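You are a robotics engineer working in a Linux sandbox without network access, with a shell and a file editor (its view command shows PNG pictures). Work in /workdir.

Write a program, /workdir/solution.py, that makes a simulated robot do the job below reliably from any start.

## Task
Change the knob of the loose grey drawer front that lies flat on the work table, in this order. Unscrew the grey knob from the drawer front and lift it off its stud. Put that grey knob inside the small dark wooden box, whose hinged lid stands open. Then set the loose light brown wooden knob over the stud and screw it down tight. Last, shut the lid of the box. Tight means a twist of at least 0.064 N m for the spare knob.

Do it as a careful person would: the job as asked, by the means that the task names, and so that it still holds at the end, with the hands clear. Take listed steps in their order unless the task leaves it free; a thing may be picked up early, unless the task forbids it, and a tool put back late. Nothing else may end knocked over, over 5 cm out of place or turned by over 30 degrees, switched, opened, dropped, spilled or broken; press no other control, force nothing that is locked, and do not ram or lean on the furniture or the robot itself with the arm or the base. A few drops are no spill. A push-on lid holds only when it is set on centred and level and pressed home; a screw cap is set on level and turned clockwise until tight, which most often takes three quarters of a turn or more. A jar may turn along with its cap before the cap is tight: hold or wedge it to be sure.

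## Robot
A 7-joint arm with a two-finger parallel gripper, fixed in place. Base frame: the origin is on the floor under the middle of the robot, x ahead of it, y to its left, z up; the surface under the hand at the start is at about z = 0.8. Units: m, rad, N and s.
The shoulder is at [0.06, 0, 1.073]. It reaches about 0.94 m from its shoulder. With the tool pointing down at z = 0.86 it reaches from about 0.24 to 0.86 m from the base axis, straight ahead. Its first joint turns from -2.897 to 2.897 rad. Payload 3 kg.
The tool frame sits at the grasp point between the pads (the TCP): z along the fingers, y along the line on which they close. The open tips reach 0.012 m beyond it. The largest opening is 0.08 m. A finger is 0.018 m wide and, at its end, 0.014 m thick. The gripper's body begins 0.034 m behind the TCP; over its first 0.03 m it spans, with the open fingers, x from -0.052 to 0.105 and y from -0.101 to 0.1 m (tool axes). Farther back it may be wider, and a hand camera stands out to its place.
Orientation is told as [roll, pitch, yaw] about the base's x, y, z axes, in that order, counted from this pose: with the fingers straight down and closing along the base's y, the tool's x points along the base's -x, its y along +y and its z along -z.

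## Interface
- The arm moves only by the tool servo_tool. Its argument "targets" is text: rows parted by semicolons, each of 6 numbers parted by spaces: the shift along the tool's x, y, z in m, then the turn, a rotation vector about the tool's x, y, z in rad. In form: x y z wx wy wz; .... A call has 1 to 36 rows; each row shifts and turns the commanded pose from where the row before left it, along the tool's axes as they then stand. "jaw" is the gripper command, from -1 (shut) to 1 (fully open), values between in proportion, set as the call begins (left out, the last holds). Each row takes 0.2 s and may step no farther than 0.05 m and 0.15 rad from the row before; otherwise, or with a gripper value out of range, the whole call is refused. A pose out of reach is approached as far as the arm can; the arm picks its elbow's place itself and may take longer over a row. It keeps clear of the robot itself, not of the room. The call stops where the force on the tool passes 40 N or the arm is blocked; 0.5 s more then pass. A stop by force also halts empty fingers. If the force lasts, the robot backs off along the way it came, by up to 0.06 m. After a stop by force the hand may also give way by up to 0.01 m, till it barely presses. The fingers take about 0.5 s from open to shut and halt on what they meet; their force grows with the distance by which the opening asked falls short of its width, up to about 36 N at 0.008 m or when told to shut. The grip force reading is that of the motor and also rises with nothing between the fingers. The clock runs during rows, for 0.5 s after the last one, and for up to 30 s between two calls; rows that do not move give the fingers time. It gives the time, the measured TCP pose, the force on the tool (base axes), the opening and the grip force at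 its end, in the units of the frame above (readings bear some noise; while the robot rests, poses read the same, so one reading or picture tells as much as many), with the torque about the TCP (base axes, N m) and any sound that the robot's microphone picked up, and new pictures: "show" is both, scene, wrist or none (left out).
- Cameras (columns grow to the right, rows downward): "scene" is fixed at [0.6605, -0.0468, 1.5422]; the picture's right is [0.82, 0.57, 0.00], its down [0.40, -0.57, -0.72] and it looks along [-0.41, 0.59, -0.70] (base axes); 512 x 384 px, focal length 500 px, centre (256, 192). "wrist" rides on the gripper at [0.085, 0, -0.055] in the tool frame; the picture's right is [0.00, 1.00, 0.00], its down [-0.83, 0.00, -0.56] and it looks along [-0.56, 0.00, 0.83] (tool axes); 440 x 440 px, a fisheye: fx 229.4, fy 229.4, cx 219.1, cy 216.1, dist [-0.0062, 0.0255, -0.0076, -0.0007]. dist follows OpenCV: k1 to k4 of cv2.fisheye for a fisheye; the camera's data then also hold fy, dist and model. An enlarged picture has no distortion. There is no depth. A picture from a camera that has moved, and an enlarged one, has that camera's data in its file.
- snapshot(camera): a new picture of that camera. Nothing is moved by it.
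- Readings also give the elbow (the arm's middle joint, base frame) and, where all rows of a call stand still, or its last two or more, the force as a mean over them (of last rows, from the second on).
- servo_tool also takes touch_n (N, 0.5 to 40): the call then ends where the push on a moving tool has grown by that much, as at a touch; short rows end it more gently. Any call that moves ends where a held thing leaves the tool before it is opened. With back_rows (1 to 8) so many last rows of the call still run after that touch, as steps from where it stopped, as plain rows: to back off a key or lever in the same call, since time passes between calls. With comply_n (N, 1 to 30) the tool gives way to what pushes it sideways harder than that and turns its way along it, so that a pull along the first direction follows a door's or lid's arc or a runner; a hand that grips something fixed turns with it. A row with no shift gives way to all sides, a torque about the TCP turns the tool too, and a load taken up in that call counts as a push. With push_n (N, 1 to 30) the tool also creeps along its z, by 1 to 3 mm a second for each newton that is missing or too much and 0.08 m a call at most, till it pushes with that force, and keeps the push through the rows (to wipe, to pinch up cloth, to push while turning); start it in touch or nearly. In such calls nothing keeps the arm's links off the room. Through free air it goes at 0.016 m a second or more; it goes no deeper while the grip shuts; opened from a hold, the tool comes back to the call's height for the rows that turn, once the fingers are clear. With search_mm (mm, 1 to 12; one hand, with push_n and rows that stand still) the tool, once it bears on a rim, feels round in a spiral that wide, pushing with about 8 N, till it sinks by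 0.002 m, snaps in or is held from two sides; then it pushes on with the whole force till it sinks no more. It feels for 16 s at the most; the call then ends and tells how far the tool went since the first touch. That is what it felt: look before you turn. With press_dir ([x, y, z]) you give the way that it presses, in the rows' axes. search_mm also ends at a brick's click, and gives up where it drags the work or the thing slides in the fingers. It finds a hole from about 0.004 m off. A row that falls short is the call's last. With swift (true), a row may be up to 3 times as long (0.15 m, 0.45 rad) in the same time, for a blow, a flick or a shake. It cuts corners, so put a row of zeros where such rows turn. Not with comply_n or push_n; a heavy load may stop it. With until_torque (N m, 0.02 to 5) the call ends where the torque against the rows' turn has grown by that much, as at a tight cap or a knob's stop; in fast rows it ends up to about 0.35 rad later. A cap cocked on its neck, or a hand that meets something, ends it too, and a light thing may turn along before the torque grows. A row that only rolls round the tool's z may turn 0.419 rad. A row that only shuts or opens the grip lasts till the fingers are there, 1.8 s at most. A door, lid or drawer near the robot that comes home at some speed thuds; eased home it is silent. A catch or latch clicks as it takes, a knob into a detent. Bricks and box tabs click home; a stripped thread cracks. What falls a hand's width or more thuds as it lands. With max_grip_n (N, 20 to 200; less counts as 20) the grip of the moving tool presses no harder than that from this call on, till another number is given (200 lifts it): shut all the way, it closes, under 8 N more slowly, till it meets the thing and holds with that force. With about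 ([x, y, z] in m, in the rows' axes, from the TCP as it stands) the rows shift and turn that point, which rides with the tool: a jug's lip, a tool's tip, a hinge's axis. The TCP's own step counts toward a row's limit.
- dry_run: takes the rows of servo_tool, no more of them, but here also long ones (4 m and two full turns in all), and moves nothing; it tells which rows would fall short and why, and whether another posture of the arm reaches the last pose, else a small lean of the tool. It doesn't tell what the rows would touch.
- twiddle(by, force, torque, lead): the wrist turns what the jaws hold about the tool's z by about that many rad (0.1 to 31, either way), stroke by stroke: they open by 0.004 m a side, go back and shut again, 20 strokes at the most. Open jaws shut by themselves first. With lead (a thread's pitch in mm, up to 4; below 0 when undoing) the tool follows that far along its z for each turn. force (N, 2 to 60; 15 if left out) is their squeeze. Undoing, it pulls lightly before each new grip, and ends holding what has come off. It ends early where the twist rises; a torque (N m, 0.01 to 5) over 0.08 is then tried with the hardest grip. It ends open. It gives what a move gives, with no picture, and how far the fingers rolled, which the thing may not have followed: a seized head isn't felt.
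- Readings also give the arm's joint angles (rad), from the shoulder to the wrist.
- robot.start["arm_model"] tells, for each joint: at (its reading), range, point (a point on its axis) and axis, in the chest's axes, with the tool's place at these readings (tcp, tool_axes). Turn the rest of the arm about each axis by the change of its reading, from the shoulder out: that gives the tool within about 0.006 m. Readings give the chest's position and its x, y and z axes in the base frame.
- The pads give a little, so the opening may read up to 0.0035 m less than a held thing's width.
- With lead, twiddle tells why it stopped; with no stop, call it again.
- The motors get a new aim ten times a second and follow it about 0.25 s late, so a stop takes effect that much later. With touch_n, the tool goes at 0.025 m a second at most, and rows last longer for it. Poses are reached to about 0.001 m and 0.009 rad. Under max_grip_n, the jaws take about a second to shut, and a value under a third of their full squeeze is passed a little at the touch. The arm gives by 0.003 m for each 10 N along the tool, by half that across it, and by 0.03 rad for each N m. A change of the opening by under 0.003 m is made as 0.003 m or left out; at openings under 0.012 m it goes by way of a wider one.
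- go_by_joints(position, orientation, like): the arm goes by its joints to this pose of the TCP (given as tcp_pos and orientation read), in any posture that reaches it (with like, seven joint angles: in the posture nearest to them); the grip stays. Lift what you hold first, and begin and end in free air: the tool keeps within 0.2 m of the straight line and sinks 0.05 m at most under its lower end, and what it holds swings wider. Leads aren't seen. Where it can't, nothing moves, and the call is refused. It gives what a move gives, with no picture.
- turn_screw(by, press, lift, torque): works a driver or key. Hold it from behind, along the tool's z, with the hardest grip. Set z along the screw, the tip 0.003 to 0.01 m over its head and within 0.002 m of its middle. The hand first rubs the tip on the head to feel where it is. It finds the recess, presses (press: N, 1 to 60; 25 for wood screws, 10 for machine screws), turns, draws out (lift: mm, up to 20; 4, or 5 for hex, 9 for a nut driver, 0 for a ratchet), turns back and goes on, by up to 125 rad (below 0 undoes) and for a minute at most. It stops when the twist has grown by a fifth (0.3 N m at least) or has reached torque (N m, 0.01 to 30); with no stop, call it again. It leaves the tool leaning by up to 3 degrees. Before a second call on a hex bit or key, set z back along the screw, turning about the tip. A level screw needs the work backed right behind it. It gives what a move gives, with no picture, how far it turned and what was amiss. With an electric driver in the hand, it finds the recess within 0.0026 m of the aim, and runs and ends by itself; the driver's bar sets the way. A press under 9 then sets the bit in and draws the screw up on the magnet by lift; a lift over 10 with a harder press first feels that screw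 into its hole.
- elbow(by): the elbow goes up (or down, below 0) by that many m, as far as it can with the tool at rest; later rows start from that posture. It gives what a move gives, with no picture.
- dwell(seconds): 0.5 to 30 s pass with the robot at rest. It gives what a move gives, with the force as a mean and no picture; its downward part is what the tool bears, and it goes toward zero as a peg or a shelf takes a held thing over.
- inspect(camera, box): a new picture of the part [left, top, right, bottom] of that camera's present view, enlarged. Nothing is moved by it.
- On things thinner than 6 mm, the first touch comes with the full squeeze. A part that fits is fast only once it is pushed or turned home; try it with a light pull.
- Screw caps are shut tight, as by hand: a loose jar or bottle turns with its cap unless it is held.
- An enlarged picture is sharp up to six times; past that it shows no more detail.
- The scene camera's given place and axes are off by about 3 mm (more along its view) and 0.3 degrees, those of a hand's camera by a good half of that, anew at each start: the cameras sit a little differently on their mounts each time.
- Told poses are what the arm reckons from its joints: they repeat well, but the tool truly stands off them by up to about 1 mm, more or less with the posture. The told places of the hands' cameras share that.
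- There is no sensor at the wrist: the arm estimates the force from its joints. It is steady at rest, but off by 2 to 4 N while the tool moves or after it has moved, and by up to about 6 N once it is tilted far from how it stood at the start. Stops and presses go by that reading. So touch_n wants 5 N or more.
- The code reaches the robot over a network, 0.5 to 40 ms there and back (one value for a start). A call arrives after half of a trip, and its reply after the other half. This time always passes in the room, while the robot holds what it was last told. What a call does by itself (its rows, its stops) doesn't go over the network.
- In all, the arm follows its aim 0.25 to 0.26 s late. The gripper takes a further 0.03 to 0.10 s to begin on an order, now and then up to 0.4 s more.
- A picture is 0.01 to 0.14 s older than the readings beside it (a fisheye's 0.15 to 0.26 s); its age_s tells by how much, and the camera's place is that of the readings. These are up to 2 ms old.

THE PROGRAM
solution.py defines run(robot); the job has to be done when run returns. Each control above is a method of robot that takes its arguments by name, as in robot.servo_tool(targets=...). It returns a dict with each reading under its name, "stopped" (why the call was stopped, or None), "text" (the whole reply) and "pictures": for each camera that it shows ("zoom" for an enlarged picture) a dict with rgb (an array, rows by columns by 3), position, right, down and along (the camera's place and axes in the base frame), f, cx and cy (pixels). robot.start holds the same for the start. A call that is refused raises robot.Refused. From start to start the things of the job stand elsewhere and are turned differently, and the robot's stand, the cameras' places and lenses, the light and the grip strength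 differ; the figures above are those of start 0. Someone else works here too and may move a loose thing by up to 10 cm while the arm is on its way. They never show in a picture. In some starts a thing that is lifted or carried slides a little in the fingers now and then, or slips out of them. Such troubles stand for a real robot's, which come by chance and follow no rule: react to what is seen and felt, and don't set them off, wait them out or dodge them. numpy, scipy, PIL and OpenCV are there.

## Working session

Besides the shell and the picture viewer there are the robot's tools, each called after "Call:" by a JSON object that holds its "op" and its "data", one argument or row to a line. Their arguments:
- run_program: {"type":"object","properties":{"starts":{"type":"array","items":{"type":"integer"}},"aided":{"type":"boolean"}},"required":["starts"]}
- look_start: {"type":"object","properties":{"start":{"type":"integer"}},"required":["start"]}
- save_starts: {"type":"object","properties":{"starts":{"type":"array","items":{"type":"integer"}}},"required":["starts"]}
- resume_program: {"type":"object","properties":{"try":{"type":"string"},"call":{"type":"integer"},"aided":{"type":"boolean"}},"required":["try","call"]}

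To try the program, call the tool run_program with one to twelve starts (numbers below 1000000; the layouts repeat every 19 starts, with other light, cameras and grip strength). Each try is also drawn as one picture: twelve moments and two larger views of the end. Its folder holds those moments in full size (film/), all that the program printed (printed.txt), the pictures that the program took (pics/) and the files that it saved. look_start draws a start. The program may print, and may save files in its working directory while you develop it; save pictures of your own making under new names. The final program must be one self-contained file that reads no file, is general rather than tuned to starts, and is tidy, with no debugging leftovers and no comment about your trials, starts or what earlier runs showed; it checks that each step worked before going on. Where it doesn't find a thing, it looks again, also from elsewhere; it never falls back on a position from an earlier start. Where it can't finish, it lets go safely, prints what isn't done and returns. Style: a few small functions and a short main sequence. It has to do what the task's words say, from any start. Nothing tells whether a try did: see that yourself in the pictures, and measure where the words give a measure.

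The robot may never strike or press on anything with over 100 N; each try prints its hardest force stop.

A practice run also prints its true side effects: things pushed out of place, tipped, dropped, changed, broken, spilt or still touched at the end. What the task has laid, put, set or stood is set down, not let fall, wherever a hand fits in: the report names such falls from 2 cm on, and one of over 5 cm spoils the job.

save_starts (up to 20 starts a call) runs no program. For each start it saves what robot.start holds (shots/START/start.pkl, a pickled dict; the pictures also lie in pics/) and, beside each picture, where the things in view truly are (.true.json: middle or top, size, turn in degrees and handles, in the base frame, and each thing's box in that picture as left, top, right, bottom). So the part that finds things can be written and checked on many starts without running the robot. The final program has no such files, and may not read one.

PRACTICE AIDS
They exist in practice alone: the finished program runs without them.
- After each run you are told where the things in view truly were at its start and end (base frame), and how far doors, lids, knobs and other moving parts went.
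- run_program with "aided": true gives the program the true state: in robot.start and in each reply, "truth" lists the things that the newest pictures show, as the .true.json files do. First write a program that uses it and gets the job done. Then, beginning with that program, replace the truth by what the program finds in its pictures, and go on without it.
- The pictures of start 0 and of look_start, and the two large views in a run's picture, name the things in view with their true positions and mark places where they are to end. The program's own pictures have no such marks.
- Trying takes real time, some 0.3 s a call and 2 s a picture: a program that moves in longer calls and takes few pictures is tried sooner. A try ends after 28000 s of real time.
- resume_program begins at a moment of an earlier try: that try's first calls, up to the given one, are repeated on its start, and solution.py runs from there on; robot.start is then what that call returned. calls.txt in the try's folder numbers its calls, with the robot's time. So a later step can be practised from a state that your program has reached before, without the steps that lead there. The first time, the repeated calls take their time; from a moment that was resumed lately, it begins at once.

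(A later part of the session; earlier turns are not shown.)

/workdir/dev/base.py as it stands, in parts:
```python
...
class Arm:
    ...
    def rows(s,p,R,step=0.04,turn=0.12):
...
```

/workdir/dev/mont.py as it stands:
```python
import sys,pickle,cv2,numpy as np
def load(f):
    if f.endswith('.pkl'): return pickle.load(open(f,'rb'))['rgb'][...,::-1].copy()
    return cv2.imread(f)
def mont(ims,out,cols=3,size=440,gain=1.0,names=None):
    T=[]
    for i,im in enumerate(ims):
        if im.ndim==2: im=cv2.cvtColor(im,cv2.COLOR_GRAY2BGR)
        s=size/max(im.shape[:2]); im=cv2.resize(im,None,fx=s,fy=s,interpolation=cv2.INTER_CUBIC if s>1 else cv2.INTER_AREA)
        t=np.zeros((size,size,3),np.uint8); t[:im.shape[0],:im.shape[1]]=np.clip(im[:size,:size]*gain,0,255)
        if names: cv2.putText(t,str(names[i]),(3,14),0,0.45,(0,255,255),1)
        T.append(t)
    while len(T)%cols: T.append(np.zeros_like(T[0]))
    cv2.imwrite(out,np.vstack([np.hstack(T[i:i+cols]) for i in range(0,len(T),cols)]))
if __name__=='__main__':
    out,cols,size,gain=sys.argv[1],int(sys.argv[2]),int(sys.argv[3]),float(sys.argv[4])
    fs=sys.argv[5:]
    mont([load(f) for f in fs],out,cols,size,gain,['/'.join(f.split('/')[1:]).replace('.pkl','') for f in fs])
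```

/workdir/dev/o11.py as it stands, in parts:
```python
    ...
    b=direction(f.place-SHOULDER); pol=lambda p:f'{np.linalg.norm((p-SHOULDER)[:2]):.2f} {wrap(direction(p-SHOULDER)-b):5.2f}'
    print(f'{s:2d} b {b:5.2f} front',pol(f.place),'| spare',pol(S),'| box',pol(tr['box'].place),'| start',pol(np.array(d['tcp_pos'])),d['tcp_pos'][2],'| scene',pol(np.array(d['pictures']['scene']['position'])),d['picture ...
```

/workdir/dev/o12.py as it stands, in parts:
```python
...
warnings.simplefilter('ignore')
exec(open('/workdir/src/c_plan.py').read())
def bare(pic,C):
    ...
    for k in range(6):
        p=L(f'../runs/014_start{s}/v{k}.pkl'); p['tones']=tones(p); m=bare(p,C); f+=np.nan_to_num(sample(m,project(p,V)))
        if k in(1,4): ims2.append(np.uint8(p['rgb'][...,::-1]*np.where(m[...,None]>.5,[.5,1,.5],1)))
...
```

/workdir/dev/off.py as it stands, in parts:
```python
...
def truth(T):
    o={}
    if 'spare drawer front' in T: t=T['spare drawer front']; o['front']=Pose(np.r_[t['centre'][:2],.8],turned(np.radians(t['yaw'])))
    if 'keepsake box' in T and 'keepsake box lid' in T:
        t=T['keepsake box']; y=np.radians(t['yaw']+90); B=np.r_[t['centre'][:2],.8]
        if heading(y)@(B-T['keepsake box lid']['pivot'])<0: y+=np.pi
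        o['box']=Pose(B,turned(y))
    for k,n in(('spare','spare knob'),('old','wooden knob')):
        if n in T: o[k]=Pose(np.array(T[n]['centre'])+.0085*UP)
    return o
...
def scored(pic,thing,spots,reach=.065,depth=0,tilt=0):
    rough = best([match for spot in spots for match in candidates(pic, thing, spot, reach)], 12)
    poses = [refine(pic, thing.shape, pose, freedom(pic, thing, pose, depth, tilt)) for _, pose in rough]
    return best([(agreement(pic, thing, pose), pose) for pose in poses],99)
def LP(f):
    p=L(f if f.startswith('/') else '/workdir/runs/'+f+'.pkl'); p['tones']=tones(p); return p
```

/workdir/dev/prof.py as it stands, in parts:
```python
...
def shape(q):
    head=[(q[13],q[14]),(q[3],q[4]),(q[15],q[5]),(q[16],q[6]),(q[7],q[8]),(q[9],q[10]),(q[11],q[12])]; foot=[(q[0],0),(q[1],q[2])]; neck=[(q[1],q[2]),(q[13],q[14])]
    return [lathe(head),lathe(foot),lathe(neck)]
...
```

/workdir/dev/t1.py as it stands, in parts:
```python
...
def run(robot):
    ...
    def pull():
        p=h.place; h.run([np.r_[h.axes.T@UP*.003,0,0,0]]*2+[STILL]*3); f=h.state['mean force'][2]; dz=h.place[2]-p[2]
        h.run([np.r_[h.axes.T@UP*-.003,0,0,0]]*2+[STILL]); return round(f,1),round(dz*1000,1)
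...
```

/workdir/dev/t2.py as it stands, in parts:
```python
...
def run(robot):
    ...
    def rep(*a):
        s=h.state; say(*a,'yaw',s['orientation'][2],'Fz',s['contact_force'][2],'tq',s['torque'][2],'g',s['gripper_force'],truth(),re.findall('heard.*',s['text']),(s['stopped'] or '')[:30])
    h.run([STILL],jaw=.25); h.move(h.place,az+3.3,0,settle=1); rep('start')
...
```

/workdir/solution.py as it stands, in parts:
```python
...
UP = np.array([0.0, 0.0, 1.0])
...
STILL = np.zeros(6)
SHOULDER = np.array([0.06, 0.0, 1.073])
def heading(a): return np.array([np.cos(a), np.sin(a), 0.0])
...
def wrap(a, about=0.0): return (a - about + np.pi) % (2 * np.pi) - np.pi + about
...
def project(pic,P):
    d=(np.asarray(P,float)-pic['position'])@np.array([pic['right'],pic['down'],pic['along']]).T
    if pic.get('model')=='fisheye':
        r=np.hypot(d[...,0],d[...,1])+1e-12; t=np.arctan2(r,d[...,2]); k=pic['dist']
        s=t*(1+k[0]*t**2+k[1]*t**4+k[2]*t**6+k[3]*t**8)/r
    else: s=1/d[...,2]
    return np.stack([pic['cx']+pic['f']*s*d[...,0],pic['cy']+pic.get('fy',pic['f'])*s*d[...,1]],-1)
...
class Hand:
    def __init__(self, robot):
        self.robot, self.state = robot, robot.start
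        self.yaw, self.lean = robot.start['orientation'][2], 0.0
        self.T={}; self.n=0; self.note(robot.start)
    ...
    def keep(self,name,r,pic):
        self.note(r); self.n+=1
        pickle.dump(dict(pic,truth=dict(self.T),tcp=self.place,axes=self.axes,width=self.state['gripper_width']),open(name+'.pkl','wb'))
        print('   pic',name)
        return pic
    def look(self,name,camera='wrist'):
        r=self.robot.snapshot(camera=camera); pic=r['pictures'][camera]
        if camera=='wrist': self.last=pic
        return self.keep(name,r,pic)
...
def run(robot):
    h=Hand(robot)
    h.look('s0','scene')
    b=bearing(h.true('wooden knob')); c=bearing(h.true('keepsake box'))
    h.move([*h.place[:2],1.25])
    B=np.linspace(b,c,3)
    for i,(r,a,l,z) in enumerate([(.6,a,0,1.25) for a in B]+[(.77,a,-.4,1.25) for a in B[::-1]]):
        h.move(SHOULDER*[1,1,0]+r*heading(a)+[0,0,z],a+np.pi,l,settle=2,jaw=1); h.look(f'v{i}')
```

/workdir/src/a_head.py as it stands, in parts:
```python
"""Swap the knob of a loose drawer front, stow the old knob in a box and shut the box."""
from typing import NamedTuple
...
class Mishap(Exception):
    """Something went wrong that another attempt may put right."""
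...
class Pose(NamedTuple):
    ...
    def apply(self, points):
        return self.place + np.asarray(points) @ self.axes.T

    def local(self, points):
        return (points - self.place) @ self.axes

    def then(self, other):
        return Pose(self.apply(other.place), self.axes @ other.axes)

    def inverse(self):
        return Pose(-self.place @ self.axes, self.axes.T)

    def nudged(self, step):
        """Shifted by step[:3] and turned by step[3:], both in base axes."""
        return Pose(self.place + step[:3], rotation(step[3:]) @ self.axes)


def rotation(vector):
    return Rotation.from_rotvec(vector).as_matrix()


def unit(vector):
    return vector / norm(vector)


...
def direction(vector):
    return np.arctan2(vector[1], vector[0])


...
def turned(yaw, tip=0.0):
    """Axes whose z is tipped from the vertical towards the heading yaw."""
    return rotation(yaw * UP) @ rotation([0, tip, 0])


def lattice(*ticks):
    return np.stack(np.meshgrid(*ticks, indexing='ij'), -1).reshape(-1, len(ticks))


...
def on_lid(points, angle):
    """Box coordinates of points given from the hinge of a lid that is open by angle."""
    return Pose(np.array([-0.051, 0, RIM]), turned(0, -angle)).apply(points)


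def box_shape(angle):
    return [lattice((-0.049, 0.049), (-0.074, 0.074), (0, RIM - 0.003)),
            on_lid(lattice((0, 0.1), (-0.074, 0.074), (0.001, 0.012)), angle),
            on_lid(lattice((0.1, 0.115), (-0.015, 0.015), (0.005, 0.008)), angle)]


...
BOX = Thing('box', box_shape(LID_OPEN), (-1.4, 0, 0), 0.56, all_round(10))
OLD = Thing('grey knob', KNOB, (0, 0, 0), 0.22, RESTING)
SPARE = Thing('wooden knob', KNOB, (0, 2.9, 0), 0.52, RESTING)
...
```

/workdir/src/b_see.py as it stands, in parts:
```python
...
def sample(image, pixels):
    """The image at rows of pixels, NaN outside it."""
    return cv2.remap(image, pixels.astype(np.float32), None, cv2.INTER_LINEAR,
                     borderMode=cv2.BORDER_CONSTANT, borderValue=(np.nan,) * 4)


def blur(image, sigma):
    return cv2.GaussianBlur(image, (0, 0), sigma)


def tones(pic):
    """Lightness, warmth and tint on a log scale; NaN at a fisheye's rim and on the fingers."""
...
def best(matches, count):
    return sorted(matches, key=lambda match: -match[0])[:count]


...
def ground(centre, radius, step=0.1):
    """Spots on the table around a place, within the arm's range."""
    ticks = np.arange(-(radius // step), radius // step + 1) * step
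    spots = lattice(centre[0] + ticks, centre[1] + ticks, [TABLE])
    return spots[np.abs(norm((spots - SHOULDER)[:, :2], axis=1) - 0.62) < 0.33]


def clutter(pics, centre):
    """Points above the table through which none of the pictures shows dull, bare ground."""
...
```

```bash
cd /workdir/src; cat > c_plan.py <<'E'
# Keeping clear. A setting of the hand is x, y, z, its yaw and its tip about x and y.

# Blocks as low corner, high corner and rounding. In tool axes: the gripper's body in two parts,
# the camera's bracket, the flange and the fingers. The wrist has axes of its own.
HAND = [((-0.03, -0.102, -0.105), (0.03, 0.102, -0.034), 0),
        ((-0.03, -0.085, -0.15), (0.03, 0.085, -0.105), 0),
        ((-0.052, -0.02, -0.1), (0.105, 0.02, -0.036), 0),
        ((0, 0, -0.2), (0, 0, -0.15), 0.046),
        ((-0.01, -0.045, -0.034), (0.01, 0.045, 0.012), 0)]
WRIST = (-0.05, -0.08, 0), (0.04, 0, 0), 0.052
CORNERS = np.vstack([lattice(*zip(low, high)) for low, high, _ in HAND[:3]])
BOX_TOP = np.vstack([lattice(np.linspace(-0.05, 0.05, 11), np.linspace(-0.075, 0.075, 16), [RIM]),
                     on_lid(lattice(np.linspace(0, 0.1, 11), np.linspace(-0.075, 0.075, 16),
                                    (0, 0.012)), LID_OPEN), *BOX.shape[2:]])
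FRONT_TOP = lattice(np.linspace(-0.14, 0.14, 15), np.linspace(-0.07, 0.07, 8), [PANEL - TABLE])


def tool_at(setting):
    """The tool's pose: fingers down and camera opposite the yaw's heading, then tipped."""
    return Pose(setting[:3], rotation([*setting[4:], 0]) @ turned(setting[3], np.pi))


def setting_of(tool, near):
    """The setting for a pose of the tool, with the yaw closest to near."""
    tip = np.cross(tool.axes[:, 2], UP) / np.sinc(np.arccos(min(-tool.axes[2, 2], 1)) / np.pi)
    return np.r_[tool.place, wrap(direction(-rotation(-tip) @ tool.axes[:, 0]), near), tip[:2]]


def leaning(place, yaw, lean=0.0):
    """A setting whose fingers lean towards the yaw's heading."""
    return np.r_[place, yaw, lean * heading(yaw - np.pi / 2)[:2]]


def backed(setting, distance):
    return np.r_[tool_at(setting).apply(-distance * UP), setting[3:]]


def raised(setting, height):
    return backed(setting, max(0, setting[2] - height, key=abs) if False else
                  max(0, height - setting[2]) / np.cos(norm(setting[4:])))


def easy_yaw(place):
    """The yaw that leaves the last joint in the middle of its range."""
    return direction(place - SHOULDER) + 0.85


def between(*stations, pace=0.035):
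    """Settings along straight legs, close enough to each other to be rows."""
    way = []
    for start, goal in zip(stations, stations[1:]):
        count = max(norm((goal - start)[:3]) / pace, norm((goal - start)[3:]) / 0.125)
        way.extend(np.linspace(start, goal, int(count) + 2))
    return way


def wrist(tool):
    along = tool.axes[:, 2]
    flange = tool.place - 0.207 * along
    side = unit(np.cross(along, flange - SHOULDER))
    out = np.cross(side, along)
    return Pose(flange - 0.088 * out, np.array([out, side, along]).T)


def distances(points, low, high, rounding):
    beyond = np.maximum(low - points, points - high)
    return norm(beyond.clip(0), axis=1) + beyond.max(1).clip(None, 0) - rounding


def gap(tool, points, count=1):
    """The mean distance between the hand and so many of the points that are nearest to it."""
    points = points[np.abs(points - tool.apply(-0.1 * UP)).max(1) < 0.25]
    gaps = np.min([distances(wrist(tool).local(points), *WRIST),
                   *(distances(tool.local(points), *block) for block in HAND)], axis=0)
    return np.sort(np.r_[gaps, np.ones(count)])[:count].mean()


E
python3 - <<'E'
s=open('c_plan.py').read()
s=s.replace('''    return backed(setting, max(0, setting[2] - height, key=abs) if False else
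                  max(0, height - setting[2]) / np.cos(norm(setting[4:])))
''','''    return backed(setting, max(0, height - setting[2]) / np.cos(norm(setting[4:])))
''')
open('c_plan.py','w').write(s)
E
cat > d_hand.py <<'E'
# The robot

class Hand:
    def __init__(self, robot):
        self.robot, self.state, self.carrying = robot, robot.start, False

    @property
    def pose(self):
        axes = Rotation.from_euler('xyz', self.state['orientation']).as_matrix() @ turned(0, np.pi)
        return Pose(np.array(self.state['tcp_pos']), axes)

    @property
    def setting(self):
        bearing = direction(self.pose.place - SHOULDER)
        return setting_of(self.pose, bearing - self.state['joint angles'][6])

    @property
    def holding(self):
        return self.carrying and self.state['gripper_width'] > 0.012

    def run(self, rows, **options):
        """Run rows; True if they ended early at a touch or twist that the options watch for."""
        for first in range(0, len(rows), 36):
            text = ';'.join(' '.join(f'{v:.5f}' for v in row) for row in rows[first:first + 36])
            self.state = self.robot.servo_tool(targets=text, **options)
            if self.state['stopped']:
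                if 'asked' in self.state['stopped']:
                    return True
                raise Mishap(self.state['stopped'])
        return False

    def follow(self, way, **options):
        poses = [self.pose, *map(tool_at, way)]
        steps = [a.inverse().then(b) for a, b in zip(poses, poses[1:])]
        return self.run([np.r_[step.place, Rotation.from_matrix(step.axes).as_rotvec()]
                         for step in steps] + [STILL], **options)

    def move(self, goal, pace=0.02):
        self.follow(between(self.setting, goal, pace=pace))

    def feel(self, goal):
        """Move slowly and stop at a touch; tells how far short of the goal that was."""
        self.follow(between(self.setting, goal, pace=0.004), touch_n=7)
        return norm(goal[:3] - self.pose.place)

    def creep(self, goal):
        if self.feel(goal) > 0.004:
            raise Mishap('the hand met something')

    def rise(self, height, rest=0):
        self.run([np.r_[height / 2 * self.pose.axes[2], 0, 0, 0]] * 2 + [STILL] * rest)

    def roll(self, angle, pace=0.4, **options):
        """Turn clockwise, as seen from above."""
        count = int(abs(angle) / pace) + 1
        return self.run([np.r_[np.zeros(5), angle / count]] * count, **options)

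    def open(self, width=0.056):
        self.carrying = False
        self.run([STILL], jaw=width / 0.04 - 1)

    def grip(self, force=20):
        self.run([STILL], jaw=-1, max_grip_n=force)
        if not 0.012 < self.state['gripper_width'] < 0.042:
            raise Mishap('the fingers missed their hold')

    def lifts_front(self):
        """Raise the knob by a hair, feel whether the drawer front hangs on it, and put it back."""
        self.rise(0.0075, rest=3)
        weight = -self.state['mean force'][2]
        self.rise(-0.0075)
        return weight > 3.2


class Cell:
    """What is known about the table: it finds things and keeps the hand clear of them."""

    def __init__(self, robot):
        self.robot, self.hand = robot, Hand(robot)
        self.known, self.clutter = {}, np.zeros((0, 3))
        self.bias = np.zeros(3)
        self.lens, self.mount = robot.start['pictures']['wrist'], self.hand.pose

    def look(self, camera='wrist', box=None):
        reply = self.robot.inspect(camera=camera, box=box) if box else self.robot.snapshot(camera=camera)
        pic = reply['pictures']['zoom' if box else camera]
        shift = self.hand.pose.axes @ self.bias * (camera == 'wrist')
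        return dict(pic, tones=tones(pic), position=np.array(pic['position']) - shift)

    def zoom(self, place, radius):
        place = self.mount.apply(self.hand.pose.local(place))
        half = max(37, self.lens['f'] * radius / norm(place - self.lens['position']))
        middle = project(self.lens, place).clip(half, len(self.lens['rgb']) - half)
        return self.look(box=[int(edge) for edge in (*(middle - half), *(middle + half))])

    def overviews(self, bearings):
        """Pictures from high above: of the near part of the table, then of its far part."""
        for radius, lean, order in (0.6, 0, 1), (0.77, -0.4, -1):
            for bearing in bearings[::order]:
                place = SHOULDER * (1, 1, 0) + radius * heading(bearing) + 1.25 * UP
                self.go(leaning(place, bearing + np.pi, lean))
                yield self.look()

    def find(self, thing):
        """Look where the thing was, then all over the scene, then from other places."""
        last = self.known.get(thing.name)
        centre = last.place if last else self.hand.pose.place
        near, anywhere = ground(centre, 0.21), ground(centre, 0.9)
        if thing.shape is KNOB:
            panel = self.known[FRONT.name].apply(lattice((-0.09, 0, 0.09), [0], [PANEL - TABLE]))
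            near, anywhere = np.vstack([near, panel]), np.vstack([anywhere, panel])
        pose = locate(self.look(), thing, near) if last else None
        pose = pose or locate(self.look('scene'), thing, anywhere)
        pics = self.overviews(direction(centre - SHOULDER) + np.array([0.4, 0, -0.4]))
        while not pose:
            pic = next(pics, None)
            if pic is None:
                raise Mishap(f'the {thing.name} is not to be seen')
            pose = locate(pic, thing, anywhere)
        self.known[thing.name] = pose
        return pose

    def measure(self, thing, guess, span=0.0):
        """A knob's exact pose from close by, if it is near the guess and tilted within span."""
        tilts = np.arange(-span, span + 0.01, 0.15)
        stances = [Pose(np.zeros(3), guess.axes @ rotation(tilt)) for tilt in lattice(tilts, tilts, [0])]
        return locate(self.zoom(guess.place, 0.045), thing._replace(stances=stances), [guess.place],
                      reach=0.016, depth=0.013, tilt=0.13 * (span > 0))

    def risk(self, setting):
        """Zero with room to spare, about one when things get tight."""
        tool = tool_at(setting)
        room = [(gap(tool, self.clutter, 4) - 0.03) / 0.03,
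                (tool.apply(CORNERS)[:, 2].min() - TABLE - 0.015) / 0.008,
                (0.706 - norm(wrist(tool).place - SHOULDER)) / 0.006]
        for thing, top, margin in (BOX, BOX_TOP, 0.03), (FRONT, FRONT_TOP, 0.008):
            if thing.name in self.known:
                room.append(2 * (gap(tool, self.known[thing.name].apply(top)) / margin - 1))
        return (np.minimum(room, 0) ** 2).sum()

    def safest(self, options):
        """Of the options, given as (cost, settings), the settings with the least cost and risk."""
        least, choice = np.inf, None
        for cost, way in sorted(options, key=lambda option: option[0]):
            if cost >= least:
                break
            risks = [self.risk(setting) for setting in way]
            if cost + max(risks) + np.mean(risks) < least:
                least, choice = cost + max(risks) + np.mean(risks), way
        return choice

    def go(self, goal):
        """Back off, cross over at the lowest safe height and come in along the fingers."""
        start, options = self.hand.setting, []
        for height in np.arange(0.895, 1.15, 0.03):
            up, down = raised(start, height), raised(goal, height)
            for corner in up, np.r_[up[:3], down[3:]], np.r_[down[:3], up[3:]]:
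                way = between(start, up, corner, down, goal)
                options.append((height + 0.001 * len(way), way))
        way = self.safest(options)
        self.hand.follow([b for a, b in zip(way, way[2:]) if norm(a - b) > 1e-6] + [goal])
        self.hand.move(goal)

    def back_off(self):
        """Let go of all but a knob that is being carried, and rise clear."""
        if not self.hand.holding:
            self.hand.open()
        self.hand.move(raised(self.hand.setting, 0.98))


E
cat > e_steps.py <<'E'
# The job

def attitudes(place):
    """Settings at a place, each with a small cost for how far it winds up the last joint."""
    return [(0.02 * turn ** 2, leaning(place, easy_yaw(place) + turn, lean))
            for turn, lean in lattice(np.linspace(-2.9, 2.9, 59), np.linspace(-0.7, 0.7, 15))]


def tilt_of(axis, other=UP):
    return np.arccos(np.clip(axis @ other, -1, 1))


def seat(cell):
    """The pose of a knob that is screwed right down."""
    return Pose(cell.known[FRONT.name].place + (PANEL - TABLE + STEM) * UP)


def sweep(cell, place):
    """The least and the greatest yaw of the widest stroke that there is room for."""
    way = cell.safest([(0.05 * abs(middle) - 0.3 * half,
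                        [leaning(place, easy_yaw(place) + middle + turn)
                         for turn in np.linspace(-half, half, 25)])
                       for half in (2.1, 1.05, 0.5) for middle in np.linspace(-1, 1, 13) * (2.7 - half)])
    return way[0][3], way[-1][3]


def knob_on_stud(cell, thing, yaw):
    """Hover over the stud and measure the knob on it; None if there is none."""
    cell.go(leaning(seat(cell).place + 0.05 * UP, yaw))
    return cell.measure(thing, seat(cell).nudged(np.r_[0.004 * UP, 0, 0, 0]))


def box_view(cell):
    """Go to where the open box is in full view, and find it afresh."""
    box = cell.known[BOX.name]
    cell.go(at_box(box, (-0.07, 0, 0.25)))
    return cell.find(BOX)


def at_box(box, point):
    """A setting at a point in box coordinates, with the hand's back towards the lid."""
    return leaning(box.apply(point), wrap(direction(-box.axes[:, 0]), easy_yaw(box.place)))


def lies_in(cell, box):
    lit = OLD._replace(colour=(2, 0, 0), least=0.5)
    return locate(cell.zoom(box.place, 0.09), lit, [box.place + 0.008 * UP], reach=0.05) is not None


def survey(cell):
    """Find the things, and map whatever else stands on the table."""
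    places = [cell.find(thing).place for thing in (FRONT, BOX)]
    cell.hand.open()
    pics = list(cell.overviews(np.linspace(*(direction(place - SHOULDER) for place in places), 3)))
    cell.clutter = clutter(pics, np.mean(places, axis=0))
    for thing in FRONT, BOX, SPARE:
        for pic in pics[4], pics[1]:
            pose = locate(pic, thing, ground(np.mean(places, axis=0), 0.4))
            if pose:
                cell.known[thing.name] = pose
                break


def calibrate(cell):
    """Learn how the hand camera sits on its mount by viewing the old knob from three sides."""
    cell.find(FRONT)
    terms, seen = [], []
    for yaw in np.linspace(*sweep(cell, seat(cell).place), 3)[::-1]:
        knob = knob_on_stud(cell, OLD, yaw)
        if not knob:
            raise Mishap('the grey knob is not where the drawer front was')
        terms.extend(np.c_[np.eye(3)[:, :2], cell.hand.pose.axes])
        seen.extend(knob.place - (PANEL + STEM) * UP)
    solved = np.linalg.lstsq(terms, seen, rcond=None)[0]
    if np.abs(terms @ solved - seen).max() > 0.002:
        raise Mishap('the views of the grey knob disagree')
    cell.bias += solved[2:]
    cell.known[FRONT.name] = cell.known[FRONT.name]._replace(place=np.r_[solved[:2], TABLE])


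def bare_stud(cell):
    tip = seat(cell).place * (1, 1, 0) + STUD_TIP * UP
    stud = locate(cell.zoom(tip, 0.025), STUD, [tip], reach=0.014)
    if not stud:
        raise Mishap('the stud is not to be seen')
    cell.known[FRONT.name] = cell.known[FRONT.name]._replace(place=stud.place * (1, 1, 0) + TABLE * UP)
    return stud.place


def unscrew(cell):
    """Turn the old knob, pressing lightly to keep the front still, until it lifts off alone."""
    hand = cell.hand
    low, high = sweep(cell, seat(cell).place)
    knob = knob_on_stud(cell, OLD, low)
    if knob:
        hand.creep(leaning(knob.place, low))
        for _ in range(int(150 / (high - low))):
            hand.grip()
            hand.rise(-0.0015)
            hand.roll(low - high)
            if not hand.lifts_front() and not hand.lifts_front():
                break
            hand.open()
            hand.rise(0.0015 + LEAD * (high - low))
            hand.roll(high - low)
        else:
            raise Mishap('the grey knob does not come loose')
        hand.carrying = True
        hand.move(raised(hand.setting, STUD_TIP + STEM + 0.035), pace=0.008)
    bare_stud(cell)


def fetch(cell, thing):
    """Pick up a knob, as nearly along its axis as there is room for; gives its pose in the hand."""
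    hand, knob = cell.hand, cell.find(thing)
    options = []
    for cost, setting in attitudes(knob.place + 0.001 * UP):
        _, across, along = knob.axes[:, 2] @ tool_at(setting).axes
        options.append((cost + 30 * across ** 2 + 0.5 * np.arccos(max(-along, -1) if -along < 1 else 1),
                        [setting, backed(setting, 0.06)]))
    grasp, hover = cell.safest(options)
    cell.go(hover)
    knob = cell.measure(thing, knob, 0.15)
    if not knob:
        raise Mishap(f'the {thing.name} has moved')
    grasp[:3] = knob.place + 0.001 * UP
    hand.move(backed(grasp, 0.035))
    hand.creep(grasp)
    hand.grip(30)
    hand.carrying = True
    cell.held = hand.pose.inverse().then(knob)
    hand.move(backed(grasp, 0.06), pace=0.012)


def stow(cell):
    """Set the old knob down in the box."""
    hand = cell.hand
    if not hand.holding:
        if lies_in(cell, box_view(cell)):
            return
        fetch(cell, OLD)
    box = box_view(cell)
    hand.move(at_box(box, (0.013, 0, 0.25)))
    hand.creep(at_box(box, (0.013, 0, 0.0435)))
    hand.open(0.05)
    hand.move(at_box(box, (0.013, 0, 0.25)))
    if not lies_in(cell, box_view(cell)):
        raise Mishap('the grey knob is not in the box')


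def held_knob(cell):
    """Measure anew how the spare knob sits in the fingers."""
    knob = cell.hand.holding and cell.measure(SPARE, cell.hand.pose.then(cell.held), 0.45)
    if not knob:
        raise Mishap('the wooden knob has slipped')
    cell.held = cell.hand.pose.inverse().then(knob)
    return cell.held


def set_aside(cell):
    """Put the knob in the hand down on the drawer front, as upright as there is room for."""
    options = []
    for spot in cell.known[FRONT.name].apply(lattice((-0.07, 0.07), [0], [PANEL - TABLE])):
        for cost, setting in attitudes(spot):
            knob = tool_at(setting).then(cell.held)
            setting[:3] += spot - knob.place + (knob.place[2] - knob.apply(np.vstack(KNOB))[:, 2].min()) * UP
            options.append((cost + 2 * tilt_of(knob.axes[:, 2]), [setting, setting + np.r_[0.04 * UP, 0, 0, 0]]))
    down, hover = cell.safest(options)
    cell.go(hover)
    cell.hand.feel(down - np.r_[0.003 * UP, 0, 0, 0])
    cell.hand.open()
    cell.hand.move(raised(cell.hand.setting, 0.98))


def upright(held, foot, spin):
    """The setting that holds the knob upright with its foot at a place."""
    axis = -held.axes[:, 2]
    level = Pose(held.place, rotation(np.cross(UP, axis) / np.sinc(tilt_of(axis) / np.pi)))
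    return setting_of(Pose(foot + STEM * UP, turned(spin, np.pi)).then(level.inverse()), spin)


def start_thread(cell):
    """Set the spare knob on the stud and turn it until the thread has caught."""
    hand = cell.hand
    while not hand.holding or tilt_of(held_knob(cell).axes[:, 2], -UP) > 0.4:
        if hand.holding:
            set_aside(cell)
        fetch(cell, SPARE)
    tip, turn = seat(cell).place * (1, 1, 0) + STUD_TIP * UP, np.linspace(0, -2, 19)
    spins = easy_yaw(tip) + np.linspace(-0.6, 2.6, 17)
    spin = cell.safest([(0.02 * (spin - spins[8]) ** 2, [upright(cell.held, tip, s) for s in spin + turn])
                        for spin in spins])[0][3]
    cell.go(upright(cell.held, tip + 0.03 * UP, spin))
    tip, held = bare_stud(cell), held_knob(cell)
    for height in 0.005, 0.004:
        hand.move(upright(held, tip + height * UP, spin), pace=0.008)
    if not 0.002 < hand.feel(upright(held, tip - 0.005 * UP, spin)) < 0.009:
        raise Mishap('the wooden knob missed the stud')
    tip[2] = hand.pose.then(held).place[2] - STEM
    hand.follow([upright(held, tip - 0.0015 * UP, s) for s in spin + turn])
    if not (hand.lifts_front() and hand.lifts_front()):
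        hand.move(raised(hand.setting, 0.9), pace=0.008)
        raise Mishap('the thread did not catch')
    hand.open()
    hand.move(backed(hand.setting, 0.04))


def twist(hand):
    """The torque that the knob stands against a further slow turn."""
    torques = []
    for _ in range(5):
        hand.roll(0.05, pace=0.03)
        torques.append(hand.state['torque'][2])
    return np.mean(torques[1:])


def tighten(cell):
    """Screw the spare knob down until it stands a twist well over the one that is asked for."""
    hand = cell.hand
    low, high = sweep(cell, seat(cell).place)
    knob = knob_on_stud(cell, SPARE, high)
    if not knob:
        raise Mishap('the wooden knob is not on the stud')
    hand.creep(leaning(knob.place, high))
    for _ in range(int(150 / (high - low))):
        hand.grip()
        hand.rise(-0.0018)
        if hand.roll(high - low, until_torque=0.2) and twist(hand) > 0.18:
            break
        angle = high - hand.setting[3]
        hand.open()
        hand.rise(0.0018 - LEAD * angle)
        hand.roll(-angle)
    else:
        raise Mishap('the wooden knob does not get tight')
    hand.open()
    knob = knob_on_stud(cell, SPARE, hand.setting[3])
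    if not knob or knob.place[2] > PANEL + STEM + 0.002:
        raise Mishap('the wooden knob is not down on the drawer front')


def shut_lid(cell):
    """Take the lid by its tab and ease it down."""
    hand, box = cell.hand, box_view(cell)
    if not lies_in(cell, box):
        raise Mishap('the grey knob is not in the box')
    arc = [at_box(box, on_lid((0.112, 0, 0.0065), angle) + 0.006 * UP)
           for angle in np.radians(np.r_[np.linspace(100, 10, 24), np.linspace(10, -1, 34)])]
    hand.move(backed(arc[0], 0.03))
    hand.creep(arc[0])
    hand.grip()
    hand.follow(arc[:24])
    hand.follow(arc[24:], touch_n=6)
    hand.open()
    cell.go(at_box(box, (-0.07, 0, 0.25)))
    pic = cell.look()
    if agreement(pic, BOX._replace(shape=box_shape(0)), box) < agreement(pic, BOX, box):
        raise Mishap('the lid is still open')


def attempt(cell, step):
    """Do a step, looking again and starting over after each mishap."""
    for number in range(8):
        try:
            if number:
                cell.back_off()
                cell.find(BOX)
                cell.find(FRONT)
            step(cell)
            return True
        except (Mishap, cell.robot.Refused) as mishap:
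            print(f'{step.__name__}: {mishap}')
    return False


def run(robot):
    cell = Cell(robot)
    steps = [survey, calibrate, unscrew, stow, start_thread, tighten, shut_lid]
    while steps and attempt(cell, steps[0]):
        steps.pop(0)
    if steps:
        print('Not done:', ', '.join(step.__name__ for step in steps))
E
cat > ../dev/probe.py <<'E'


# ---- practice only
import builtins, pickle, time, re, traceback
np.set_printoptions(precision=2, suppress=True, linewidth=200)
LOG = open('log.txt', 'w')
def log(*a): builtins.print(*a, file=LOG, flush=True)
def print(*a): builtins.print(*a); log('##', *a)
TR = {}
class Proxy:
    def __init__(s, r):
        s.r, s.start, s.Refused, s.n, s.k, s.last = r, r.start, r.Refused, 0, 0, r.start; s.note(r.start)
    def note(s, r):
        for t in r.get('truth', []):
            o = TR.get(t['name'])
            if o and 'knob' not in t['name'] and norm(np.subtract(o['centre'], t['centre'])) > .006 or o and norm(np.subtract(o['centre'], t['centre'])) > .02:
                log('   MOVED', t['name'], o['centre'], o.get('yaw'), '->', t['centre'], t.get('yaw'), t.get('tilt'), t.get('now'))
            TR[t['name']] = t
    def servo_tool(s, **k):
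        s.n += 1; r = s.last = s.r.servo_tool(**k); n = k.pop('targets').count(';') + 1
        log(f"{s.n:3d} t{r['t']:.0f} n{n}", k or '', r['tcp_pos'], r['orientation'], 'F', r.get('mean force') or r['contact_force'], 'M' if r.get('mean force') else '', 'T', r['torque'][2], 'w', r['gripper_width'], 'q7', r['joint angles'][6], re.findall('heard.*', r['text']) or '', r['stopped'] or '')
        return r
    def keep(s, r, cam):
        s.n += 1; s.note(r); s.k += 1; p = list(r['pictures'].values())[0]
        pickle.dump(dict(p, truth=dict(TR), tcp=s.last['tcp_pos'], ori=s.last['orientation'], bias=CELL.bias.copy(), known={k: tuple(v) for k, v in CELL.known.items()}), open(f'p{s.k:02d}.pkl', 'wb'))
        log(f'{s.n:3d} pic p{s.k:02d} {cam}'); return r
    def snapshot(s, **k): return s.keep(s.r.snapshot(**k), k['camera'])
    def inspect(s, **k): return s.keep(s.r.inspect(**k), 'zoom')
NAMES = {'drawer front': 'spare drawer front', 'box': 'keepsake box', 'grey knob': 'wooden knob', 'wooden knob': 'spare knob', 'stud': 'spare drawer front'}
def locate(pic, thing, spots, reach=0.065, depth=0.0, tilt=0.0, _f=locate):
    t0 = time.process_time(); seen = []
    global agreement
    a0 = agreement
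    def agreement(p, t, q): v = a0(p, t, q); seen.append((v, q)); return v
    try: pose = _f(pic, thing, spots, reach, depth, tilt)
    finally: agreement = a0
    seen = best(seen, 99); e = ''
    if seen:
        v, q = seen[0]; other = max([0] + [a for a, p in seen if norm(p.place - q.place) > .03 or thing.name == 'box' and p.axes[:, 0] @ q.axes[:, 0] < .95])
        e = f'{v:.2f}/{other:.2f} at {q.place * 1000} yaw {np.degrees(direction(q.axes[:, 0])):.1f} tilt {np.degrees(np.arccos(min(1, q.axes[2, 2]))):.1f}'
        t = TR.get(NAMES[thing.name])
        if t:
            c = np.array(t['centre']); m = q.apply(-.0085 * UP) if thing.shape is KNOB else np.r_[q.place[:2], c[2]]
            e += f" err {(m - c) * 1000} true yaw {t.get('yaw')} tilt {t.get('tilt')}"
    log('   locate', thing.name, 'OK' if pose else 'NONE', e, f'{time.process_time() - t0:.1f}s')
    return pose
def safest(s, options, _f=Cell.safest):
    t0 = time.process_time(); way = _f(s, options); r = [s.risk(x) for x in way]
    log('   plan', len(way), f'risk {max(r):.2f} top {max(x[2] for x in way):.3f}', way[0], way[-1], f'{time.process_time() - t0:.1f}s'); return way
Cell.safest = safest
def attempt(cell, step, _f=attempt):
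    global CELL
    CELL = cell; log('=====', step.__name__, 'bias', cell.bias * 1000); return _f(cell, step)
def run(robot, _f=run):
    try: _f(Proxy(robot))
    except Exception: log(traceback.format_exc()); raise
E
cat > ../dev/build.sh <<'E'
#!/bin/bash
cd /workdir; cat src/[a-z]_*.py > solution.py
for f in "$@"; do cat dev/$f.py >> solution.py; done
python3 -c "import ast;ast.parse(open('solution.py').read())"; wc -l solution.py
E
chmod +x ../dev/build.sh; ../dev/build.sh probe; grep -n "slow\|undo" ../runs/012_start0/printed.txt | head -8 | cut -c1-160
```

```text
916 solution.py
3:  slow yaw -1.843 Fz 3.7 tq 0.36 g 20.9 front 134.0 knob [0.251, 0.583, 0.845] -165.0 [] 
4:  slow yaw -1.964 Fz 3.4 tq 0.36 g 20.4 front 134.0 knob [0.251, 0.583, 0.845] -165.0 [] 
5:  slow yaw -2.075 Fz 4.0 tq 0.3 g 20.4 front 134.0 knob [0.251, 0.583, 0.845] -165.0 [] 
6:  slow yaw -2.196 Fz 3.6 tq 0.35 g 22.0 front 134.0 knob [0.251, 0.583, 0.845] -165.0 [] 
10:  slow yaw -1.833 Fz 4.7 tq 0.35 g 21.7 front 130.0 knob [0.251, 0.583, 0.845] -169.0 [] 
11:  slow yaw -1.965 Fz 2.9 tq 0.25 g 21.2 front 130.0 knob [0.251, 0.583, 0.845] -169.0 [] 
12:  slow yaw -2.077 Fz 5.1 tq 0.52 g 20.9 front 130.0 knob [0.251, 0.583, 0.845] -169.0 [] 
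13:  slow yaw -2.195 Fz 5.8 tq 0.42 g 21.5 front 130.0 knob [0.251, 0.583, 0.845] -169.0 [] 
```

```bash
cd /workdir/src; python3 - <<'E'
s=open('c_plan.py').read()
s=s.replace('''    way = []
    for start, goal in zip(stations, stations[1:]):
        count = max(norm((goal - start)[:3]) / pace, norm((goal - start)[3:]) / 0.125)
        way.extend(np.linspace(start, goal, int(count) + 2))
    return way
''','''    way = []
    for start, goal in zip(stations, stations[1:]):
        count = max(norm((goal - start)[:3]) / pace, norm((goal - start)[3:]) / 0.125)
        way.extend(np.linspace(start, goal, int(count) + 2) if count else [])
    return way or [stations[-1]]
''')
open('c_plan.py','w').write(s)
s=open('d_hand.py').read()
s=s.replace('''        way = self.safest(options)
        self.hand.follow([b for a, b in zip(way, way[2:]) if norm(a - b) > 1e-6] + [goal])
''','''        self.hand.follow(self.safest(options))
''')
open('d_hand.py','w').write(s)
s=open('e_steps.py').read()
s=s.replace('''        _, across, along = knob.axes[:, 2] @ tool_at(setting).axes
        options.append((cost + 30 * across ** 2 + 0.5 * np.arccos(max(-along, -1) if -along < 1 else 1),
                        [setting, backed(setting, 0.06)]))
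''','''        axis = knob.axes[:, 2] @ tool_at(setting).axes
        options.append((cost + 30 * axis[1] ** 2 + 0.5 * tilt_of(-axis), [setting, backed(setting, 0.06)]))
''')
open('e_steps.py','w').write(s)
E
cd ../dev; cat > o14.py <<'E'
from off import *
for s in(2,6,7,13,15,18):
    pics=[LP(f'014_start{s}/v{k}') for k in range(6)]; T=pics[5]['truth']; tr=truth(T); C=(tr['front'].place+tr['box'].place)/2
    f=tr['front']; Rr=Rotation.from_euler('z',T['spare drawer front']['yaw']-135,degrees=True); S=f.place+Rr.apply([.188,.039,.026])
    Bo=Pose(f.place+Rr.apply([.265,.145,0]),turned(np.radians(T['spare drawer front']['yaw']-90)))
    BP=Bo.apply(np.vstack([lattice(np.linspace(-.025,.05,10),np.linspace(-.026,.026,7),np.linspace(0,.13,15)),lattice(np.linspace(-.05,.04,10),np.linspace(-.016,.016,5),np.linspace(.15,.225,9))]))
    c=Cell.__new__(Cell); c.known={FRONT.name:f,BOX.name:tr['box']}; t=time.time(); c.clutter=clutter(pics,C); print(s,len(c.clutter),round(time.time()-t,1))
    for th,k in((FRONT,'front'),(BOX,'box'),(SPARE,'spare')):
        o=[]
        for p in pics[4],pics[1]:
            t=time.time(); m=scored(p,th,ground(C,.4)); P=S if k=='spare' else tr[k].place
            o.append(f'{m[0][0]:.2f} {(m[0][1].place-P)*1000} {np.degrees(np.arccos(m[0][1].axes[2,2])):.0f} false {max([0]+[a for a,q in m if norm(q.place-P)>.03]):.2f} {time.time()-t:.1f}s')
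        print('   ',k,*o)
    t=time.time(); op=[]
    for cost,st in attitudes(S):
        axis=UP@tool_at(st).axes; op.append((cost+30*axis[1]**2+.5*tilt_of(-axis),[st,backed(st,.06)]))
    g,h=c.safest(op); rep=lambda w:f"box {min(gap(tool_at(x),tr['box'].apply(BOX_TOP)) for x in w)*1000:.0f} bottle {min(gap(tool_at(x),BP) for x in w)*1000:.0f} clutter {min(gap(tool_at(x),c.clutter,4) for x in w)*1000:.0f} reach {max(norm(wrist(tool_at(x)).place-SHOULDER) for x in w):.3f} top {max(x[2] for x in w):.2f} n {len(w)} {time.time()-t:.1f}s"
    print('    grasp yaw',round(g[3]-direction(S-SHOULDER),2),'lean',round(norm(g[4:]),2),rep([g,h]))
    class H:
        def follow(s,w): print('    route',rep(w))
        def move(s,g): pass
    c.hand=H(); lo,hi=sweep(c,seat(c).place); print('    sweep',lo-easy_yaw(f.place),hi-easy_yaw(f.place))
    st=leaning(f.place+.1*UP,easy_yaw(f.place)); bx=at_box(tr['box'],(-.07,0,.25))
    for a,b in((st,bx),(bx,h),(h,st)): c.hand.setting=a; t=time.time(); c.go(b)
E
python3 o14.py
```

```text
2 15139 0.1
    front 0.52 [-3.61 -1.48 -0.  ] 0 false 0.38 2.5s 0.80 [ 1.36  2.03 -0.  ] 0 false 0.50 4.1s
    box 0.37 [-2.85 -1.13  0.  ] 0 false 0.34 2.6s 0.67 [-2.39 -1.63  0.  ] 0 false 0.47 4.3s
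    spare 0.79 [0.73 0.85 0.  ] nan false 0.61 2.2s 0.82 [2.66 0.8  0.  ] 0 false 0.41 3.8s
    grasp yaw -0.25 lean 0.1 box 27 bottle 12 clutter -7 reach 0.681 top 0.89 n 2 5.9s
    sweep -2.1 2.1000000000000005
    route box 51 bottle 146 clutter -2 reach 0.600 top 1.11 n 41 1.9s
    route box 47 bottle 7 clutter -14 reach 0.711 top 1.05 n 36 2.7s
    route box 56 bottle 11 clutter 15 reach 0.683 top 0.90 n 21 2.1s
6 20902 0.1
    front 0.57 [-4.95 -3.09 -0.  ] 0 false 0.39 2.5s 0.75 [-0.95 -0.52 -0.  ] 0 false 0.56 3.6s
    box 0.64 [-2.43 -0.33  0.  ] 0 false 0.40 2.8s 0.71 [-1.54  1.17  0.  ] 0 false 0.00 4.2s
    spare 0.81 [-1.48  0.58  0.  ] nan false 0.65 2.2s 0.81 [-1.5  -0.15  0.  ] 0 false 0.49 3.2s
    grasp yaw 1.65 lean 0.5 box 30 bottle 6 clutter -8 reach 0.703 top 0.88 n 2 5.8s
    sweep -2.1 2.1
    route box 33 bottle 106 clutter -1 reach 0.620 top 1.05 n 22 1.4s
    route box 26 bottle 18 clutter -3 reach 0.710 top 1.05 n 20 1.8s
    route box 27 bottle 18 clutter 4 reach 0.703 top 0.90 n 16 2.1s
7 10974 0.1
    front 0.35 [101.38 277.3   -0.  ] 0 false 0.35 2.3s 0.77 [ 1.03 -0.59 -0.  ] nan false 0.45 4.1s
    box 0.32 [220.9  427.96   0.  ] 0 false 0.32 2.5s 0.79 [ 0.36 -0.79  0.  ] 0 false 0.39 4.5s
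    spare 0.83 [-1.05  1.    0.  ] 0 false 0.59 2.1s 0.84 [ 3.01 -1.43  0.  ] 0 false 0.40 3.6s
    grasp yaw -0.15 lean 0.1 box 98 bottle 39 clutter -5 reach 0.608 top 0.89 n 2 4.5s
    sweep -2.1 2.1
    route box 51 bottle 147 clutter -2 reach 0.555 top 1.08 n 35 1.0s
    route box 35 bottle 39 clutter -2 reach 0.621 top 1.05 n 17 0.9s
    route box 98 bottle 39 clutter 26 reach 0.600 top 0.90 n 13 0.1s
13 17850 0.1
    front 0.51 [-1.8  -2.46 -0.  ] 0 false 0.39 2.5s 0.77 [-0.08 -0.41 -0.  ] 0 false 0.54 3.7s
    box 0.38 [ 359.42 -102.75    0.  ] 0 false 0.38 2.7s 0.75 [1.05 1.56 0.  ] 0 false 0.38 4.3s
    spare 0.82 [0.08 0.31 0.  ] 0 false 0.58 2.1s 0.84 [-0.2  -0.79  0.  ] 0 false 0.39 3.3s
    grasp yaw 1.75 lean 0.5 box 35 bottle 8 clutter -6 reach 0.682 top 0.88 n 2 5.8s
    sweep -2.1 2.1
    route box 28 bottle 122 clutter 36 reach 0.574 top 1.05 n 10 0.2s
    route box 18 bottle 21 clutter 8 reach 0.678 top 1.05 n 17 1.6s
    route box 25 bottle 21 clutter 19 reach 0.678 top 0.90 n 10 1.6s
15 16755 0.1
    front 0.42 [-2.95  2.09 -0.  ] 0 false 0.37 2.5s 0.79 [ 2.13  3.81 -0.  ] nan false 0.60 4.0s
    box 0.39 [13.85 11.51  0.  ] 0 false 0.36 2.6s 0.74 [ 1.79 -0.39  0.  ] nan false 0.52 4.3s
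    spare 0.80 [1.11 4.07 0.  ] 0 false 0.58 2.1s 0.83 [2.45 2.87 0.  ] 0 false 0.38 3.4s
    grasp yaw 1.75 lean 0.6 box 32 bottle 10 clutter -7 reach 0.633 top 0.88 n 2 5.3s
    sweep -2.1 2.1
    route box 51 bottle 125 clutter -9 reach 0.599 top 1.08 n 42 1.8s
    route box 51 bottle 31 clutter -20 reach 0.699 top 1.14 n 55 3.0s
    route box 65 bottle 31 clutter 13 reach 0.630 top 0.90 n 11 1.8s
18 13175 0.1
    front 0.72 [-1.44  2.06 -0.  ] 0 false 0.39 2.4s 0.73 [-1.2   0.11 -0.  ] 0 false 0.54 3.6s
    box 0.49 [ 9.97 15.54  0.  ] nan false 0.33 2.5s 0.78 [-1.77  0.44  0.  ] 0 false 0.55 3.9s
    spare 0.83 [-0.49  3.5   0.  ] 0 false 0.64 2.0s 0.70 [-2.64 -0.87  0.  ] 0 false 0.41 3.1s
    grasp yaw 2.55 lean 0.3 box 32 bottle 10 clutter -7 reach 0.706 top 0.88 n 2 4.6s
    sweep -2.1 2.1
    route box 27 bottle 138 clutter -8 reach 0.644 top 1.05 n 27 1.3s
    route box 51 bottle 10 clutter -8 reach 0.688 top 1.14 n 25 0.9s
    route box 63 bottle 10 clutter 23 reach 0.688 top 0.90 n 16 0.4s/workdir/dev/o14.py:12: RuntimeWarning: invalid value encountered in arccos
  o.append(f'{m[0][0]:.2f} {(m[0][1].place-P)*1000} {np.degrees(np.arccos(m[0][1].axes[2,2])):.0f} false {max([0]+[a for a,q in m if norm(q.place-P)>.03]):.2f} {time.time()-t:.1f}s')
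```

```bash
cd /workdir/dev; cat > o15.py <<'E'
from off import *
def clutter(pics, centre, ER=3):
    ticks = np.arange(-0.45, 0.45, 0.01)
    points = lattice(centre[0] + ticks, centre[1] + ticks, TABLE + np.arange(0.04, 0.3, 0.015))
    views = []
    for pic in pics:
        table = sample(pic['tones'], project(pic, ground(centre, 0.2, 0.01)[None]))[0]
        light, warmth, tint = (blur(pic['tones'], 0.7) - np.nanmedian(table, 0)).transpose(2, 0, 1)
        bare = np.float32((light < 0.6) & (np.abs(warmth + 0.07) < 0.38) & (np.abs(tint) < 0.17))
        bare = cv2.morphologyEx(bare, cv2.MORPH_CLOSE, np.ones((3, 3)))
        bare = cv2.erode(bare, np.ones((ER, ER))) + 0 * light
        pic['bare']=bare
        views.append(sample(bare, project(pic, points.reshape(len(ticks), -1, 3))).ravel())
    taken = (np.nansum(views, 0) < 0.9) & (np.isfinite(views).sum(0) > 1)
    return points[taken & (norm((points - SHOULDER)[:, :2], axis=1) > 0.5)]
ims=[];ims2=[]
for s in(2,6,7,13,15,18):
    pics=[LP(f'014_start{s}/{k}') for k in 'v0 v1 v2 v3 v4 v5 s0'.split()]; T=pics[5]['truth']; tr=truth(T); C=(tr['front'].place+tr['box'].place)/2
    f=tr['front']; Rr=Rotation.from_euler('z',T['spare drawer front']['yaw']-135,degrees=True); S=f.place+Rr.apply([.188,.039,.026])
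    Bo=Pose(f.place+Rr.apply([.265,.145,0]),turned(np.radians(T['spare drawer front']['yaw']-90)))
    for n in(6,7):
        P=clutter(pics[:n],C); H=np.zeros((90,90)); ij=np.rint((P-C)[:,:2]*100+45).astype(int); np.maximum.at(H,(89-ij[:,1],ij[:,0]),P[:,2]-.8)
        im=cv2.resize(cv2.applyColorMap(np.uint8(H/.3*255),cv2.COLORMAP_JET)*(H>0)[...,None].astype(np.uint8),None,fx=4,fy=4,interpolation=cv2.INTER_NEAREST)
        px=lambda P:((P-C)[:,:2]*[400,-400]+[182,178]).astype(np.int32)
        cv2.polylines(im,[px(Bo.apply(lattice((-.05,.05),(-.026,.026),[0])))[[0,1,3,2]]],1,(255,255,255))
        cv2.polylines(im,[px(tr['front'].apply(FRONT.shape[0]))[[0,2,6,4]]],1,(255,255,255)); cv2.polylines(im,[px(tr['box'].apply(BOX.shape[0]))[[0,2,6,4]]],1,(255,255,255))
        cv2.circle(im,tuple(map(int,px(S[None])[0])),41,(255,255,255)); ims.append(im)
    p=pics[6]; ims2.append(np.uint8(p['rgb'][...,::-1]*np.where(p['bare'][...,None]>.5,[.5,1,.5],1)))
mont(ims,'../pics/m.png',4,360); mont(ims2,'../pics/m2.png',3,440,1.3)
E
python3 o15.py
```

```text
(no output)
```

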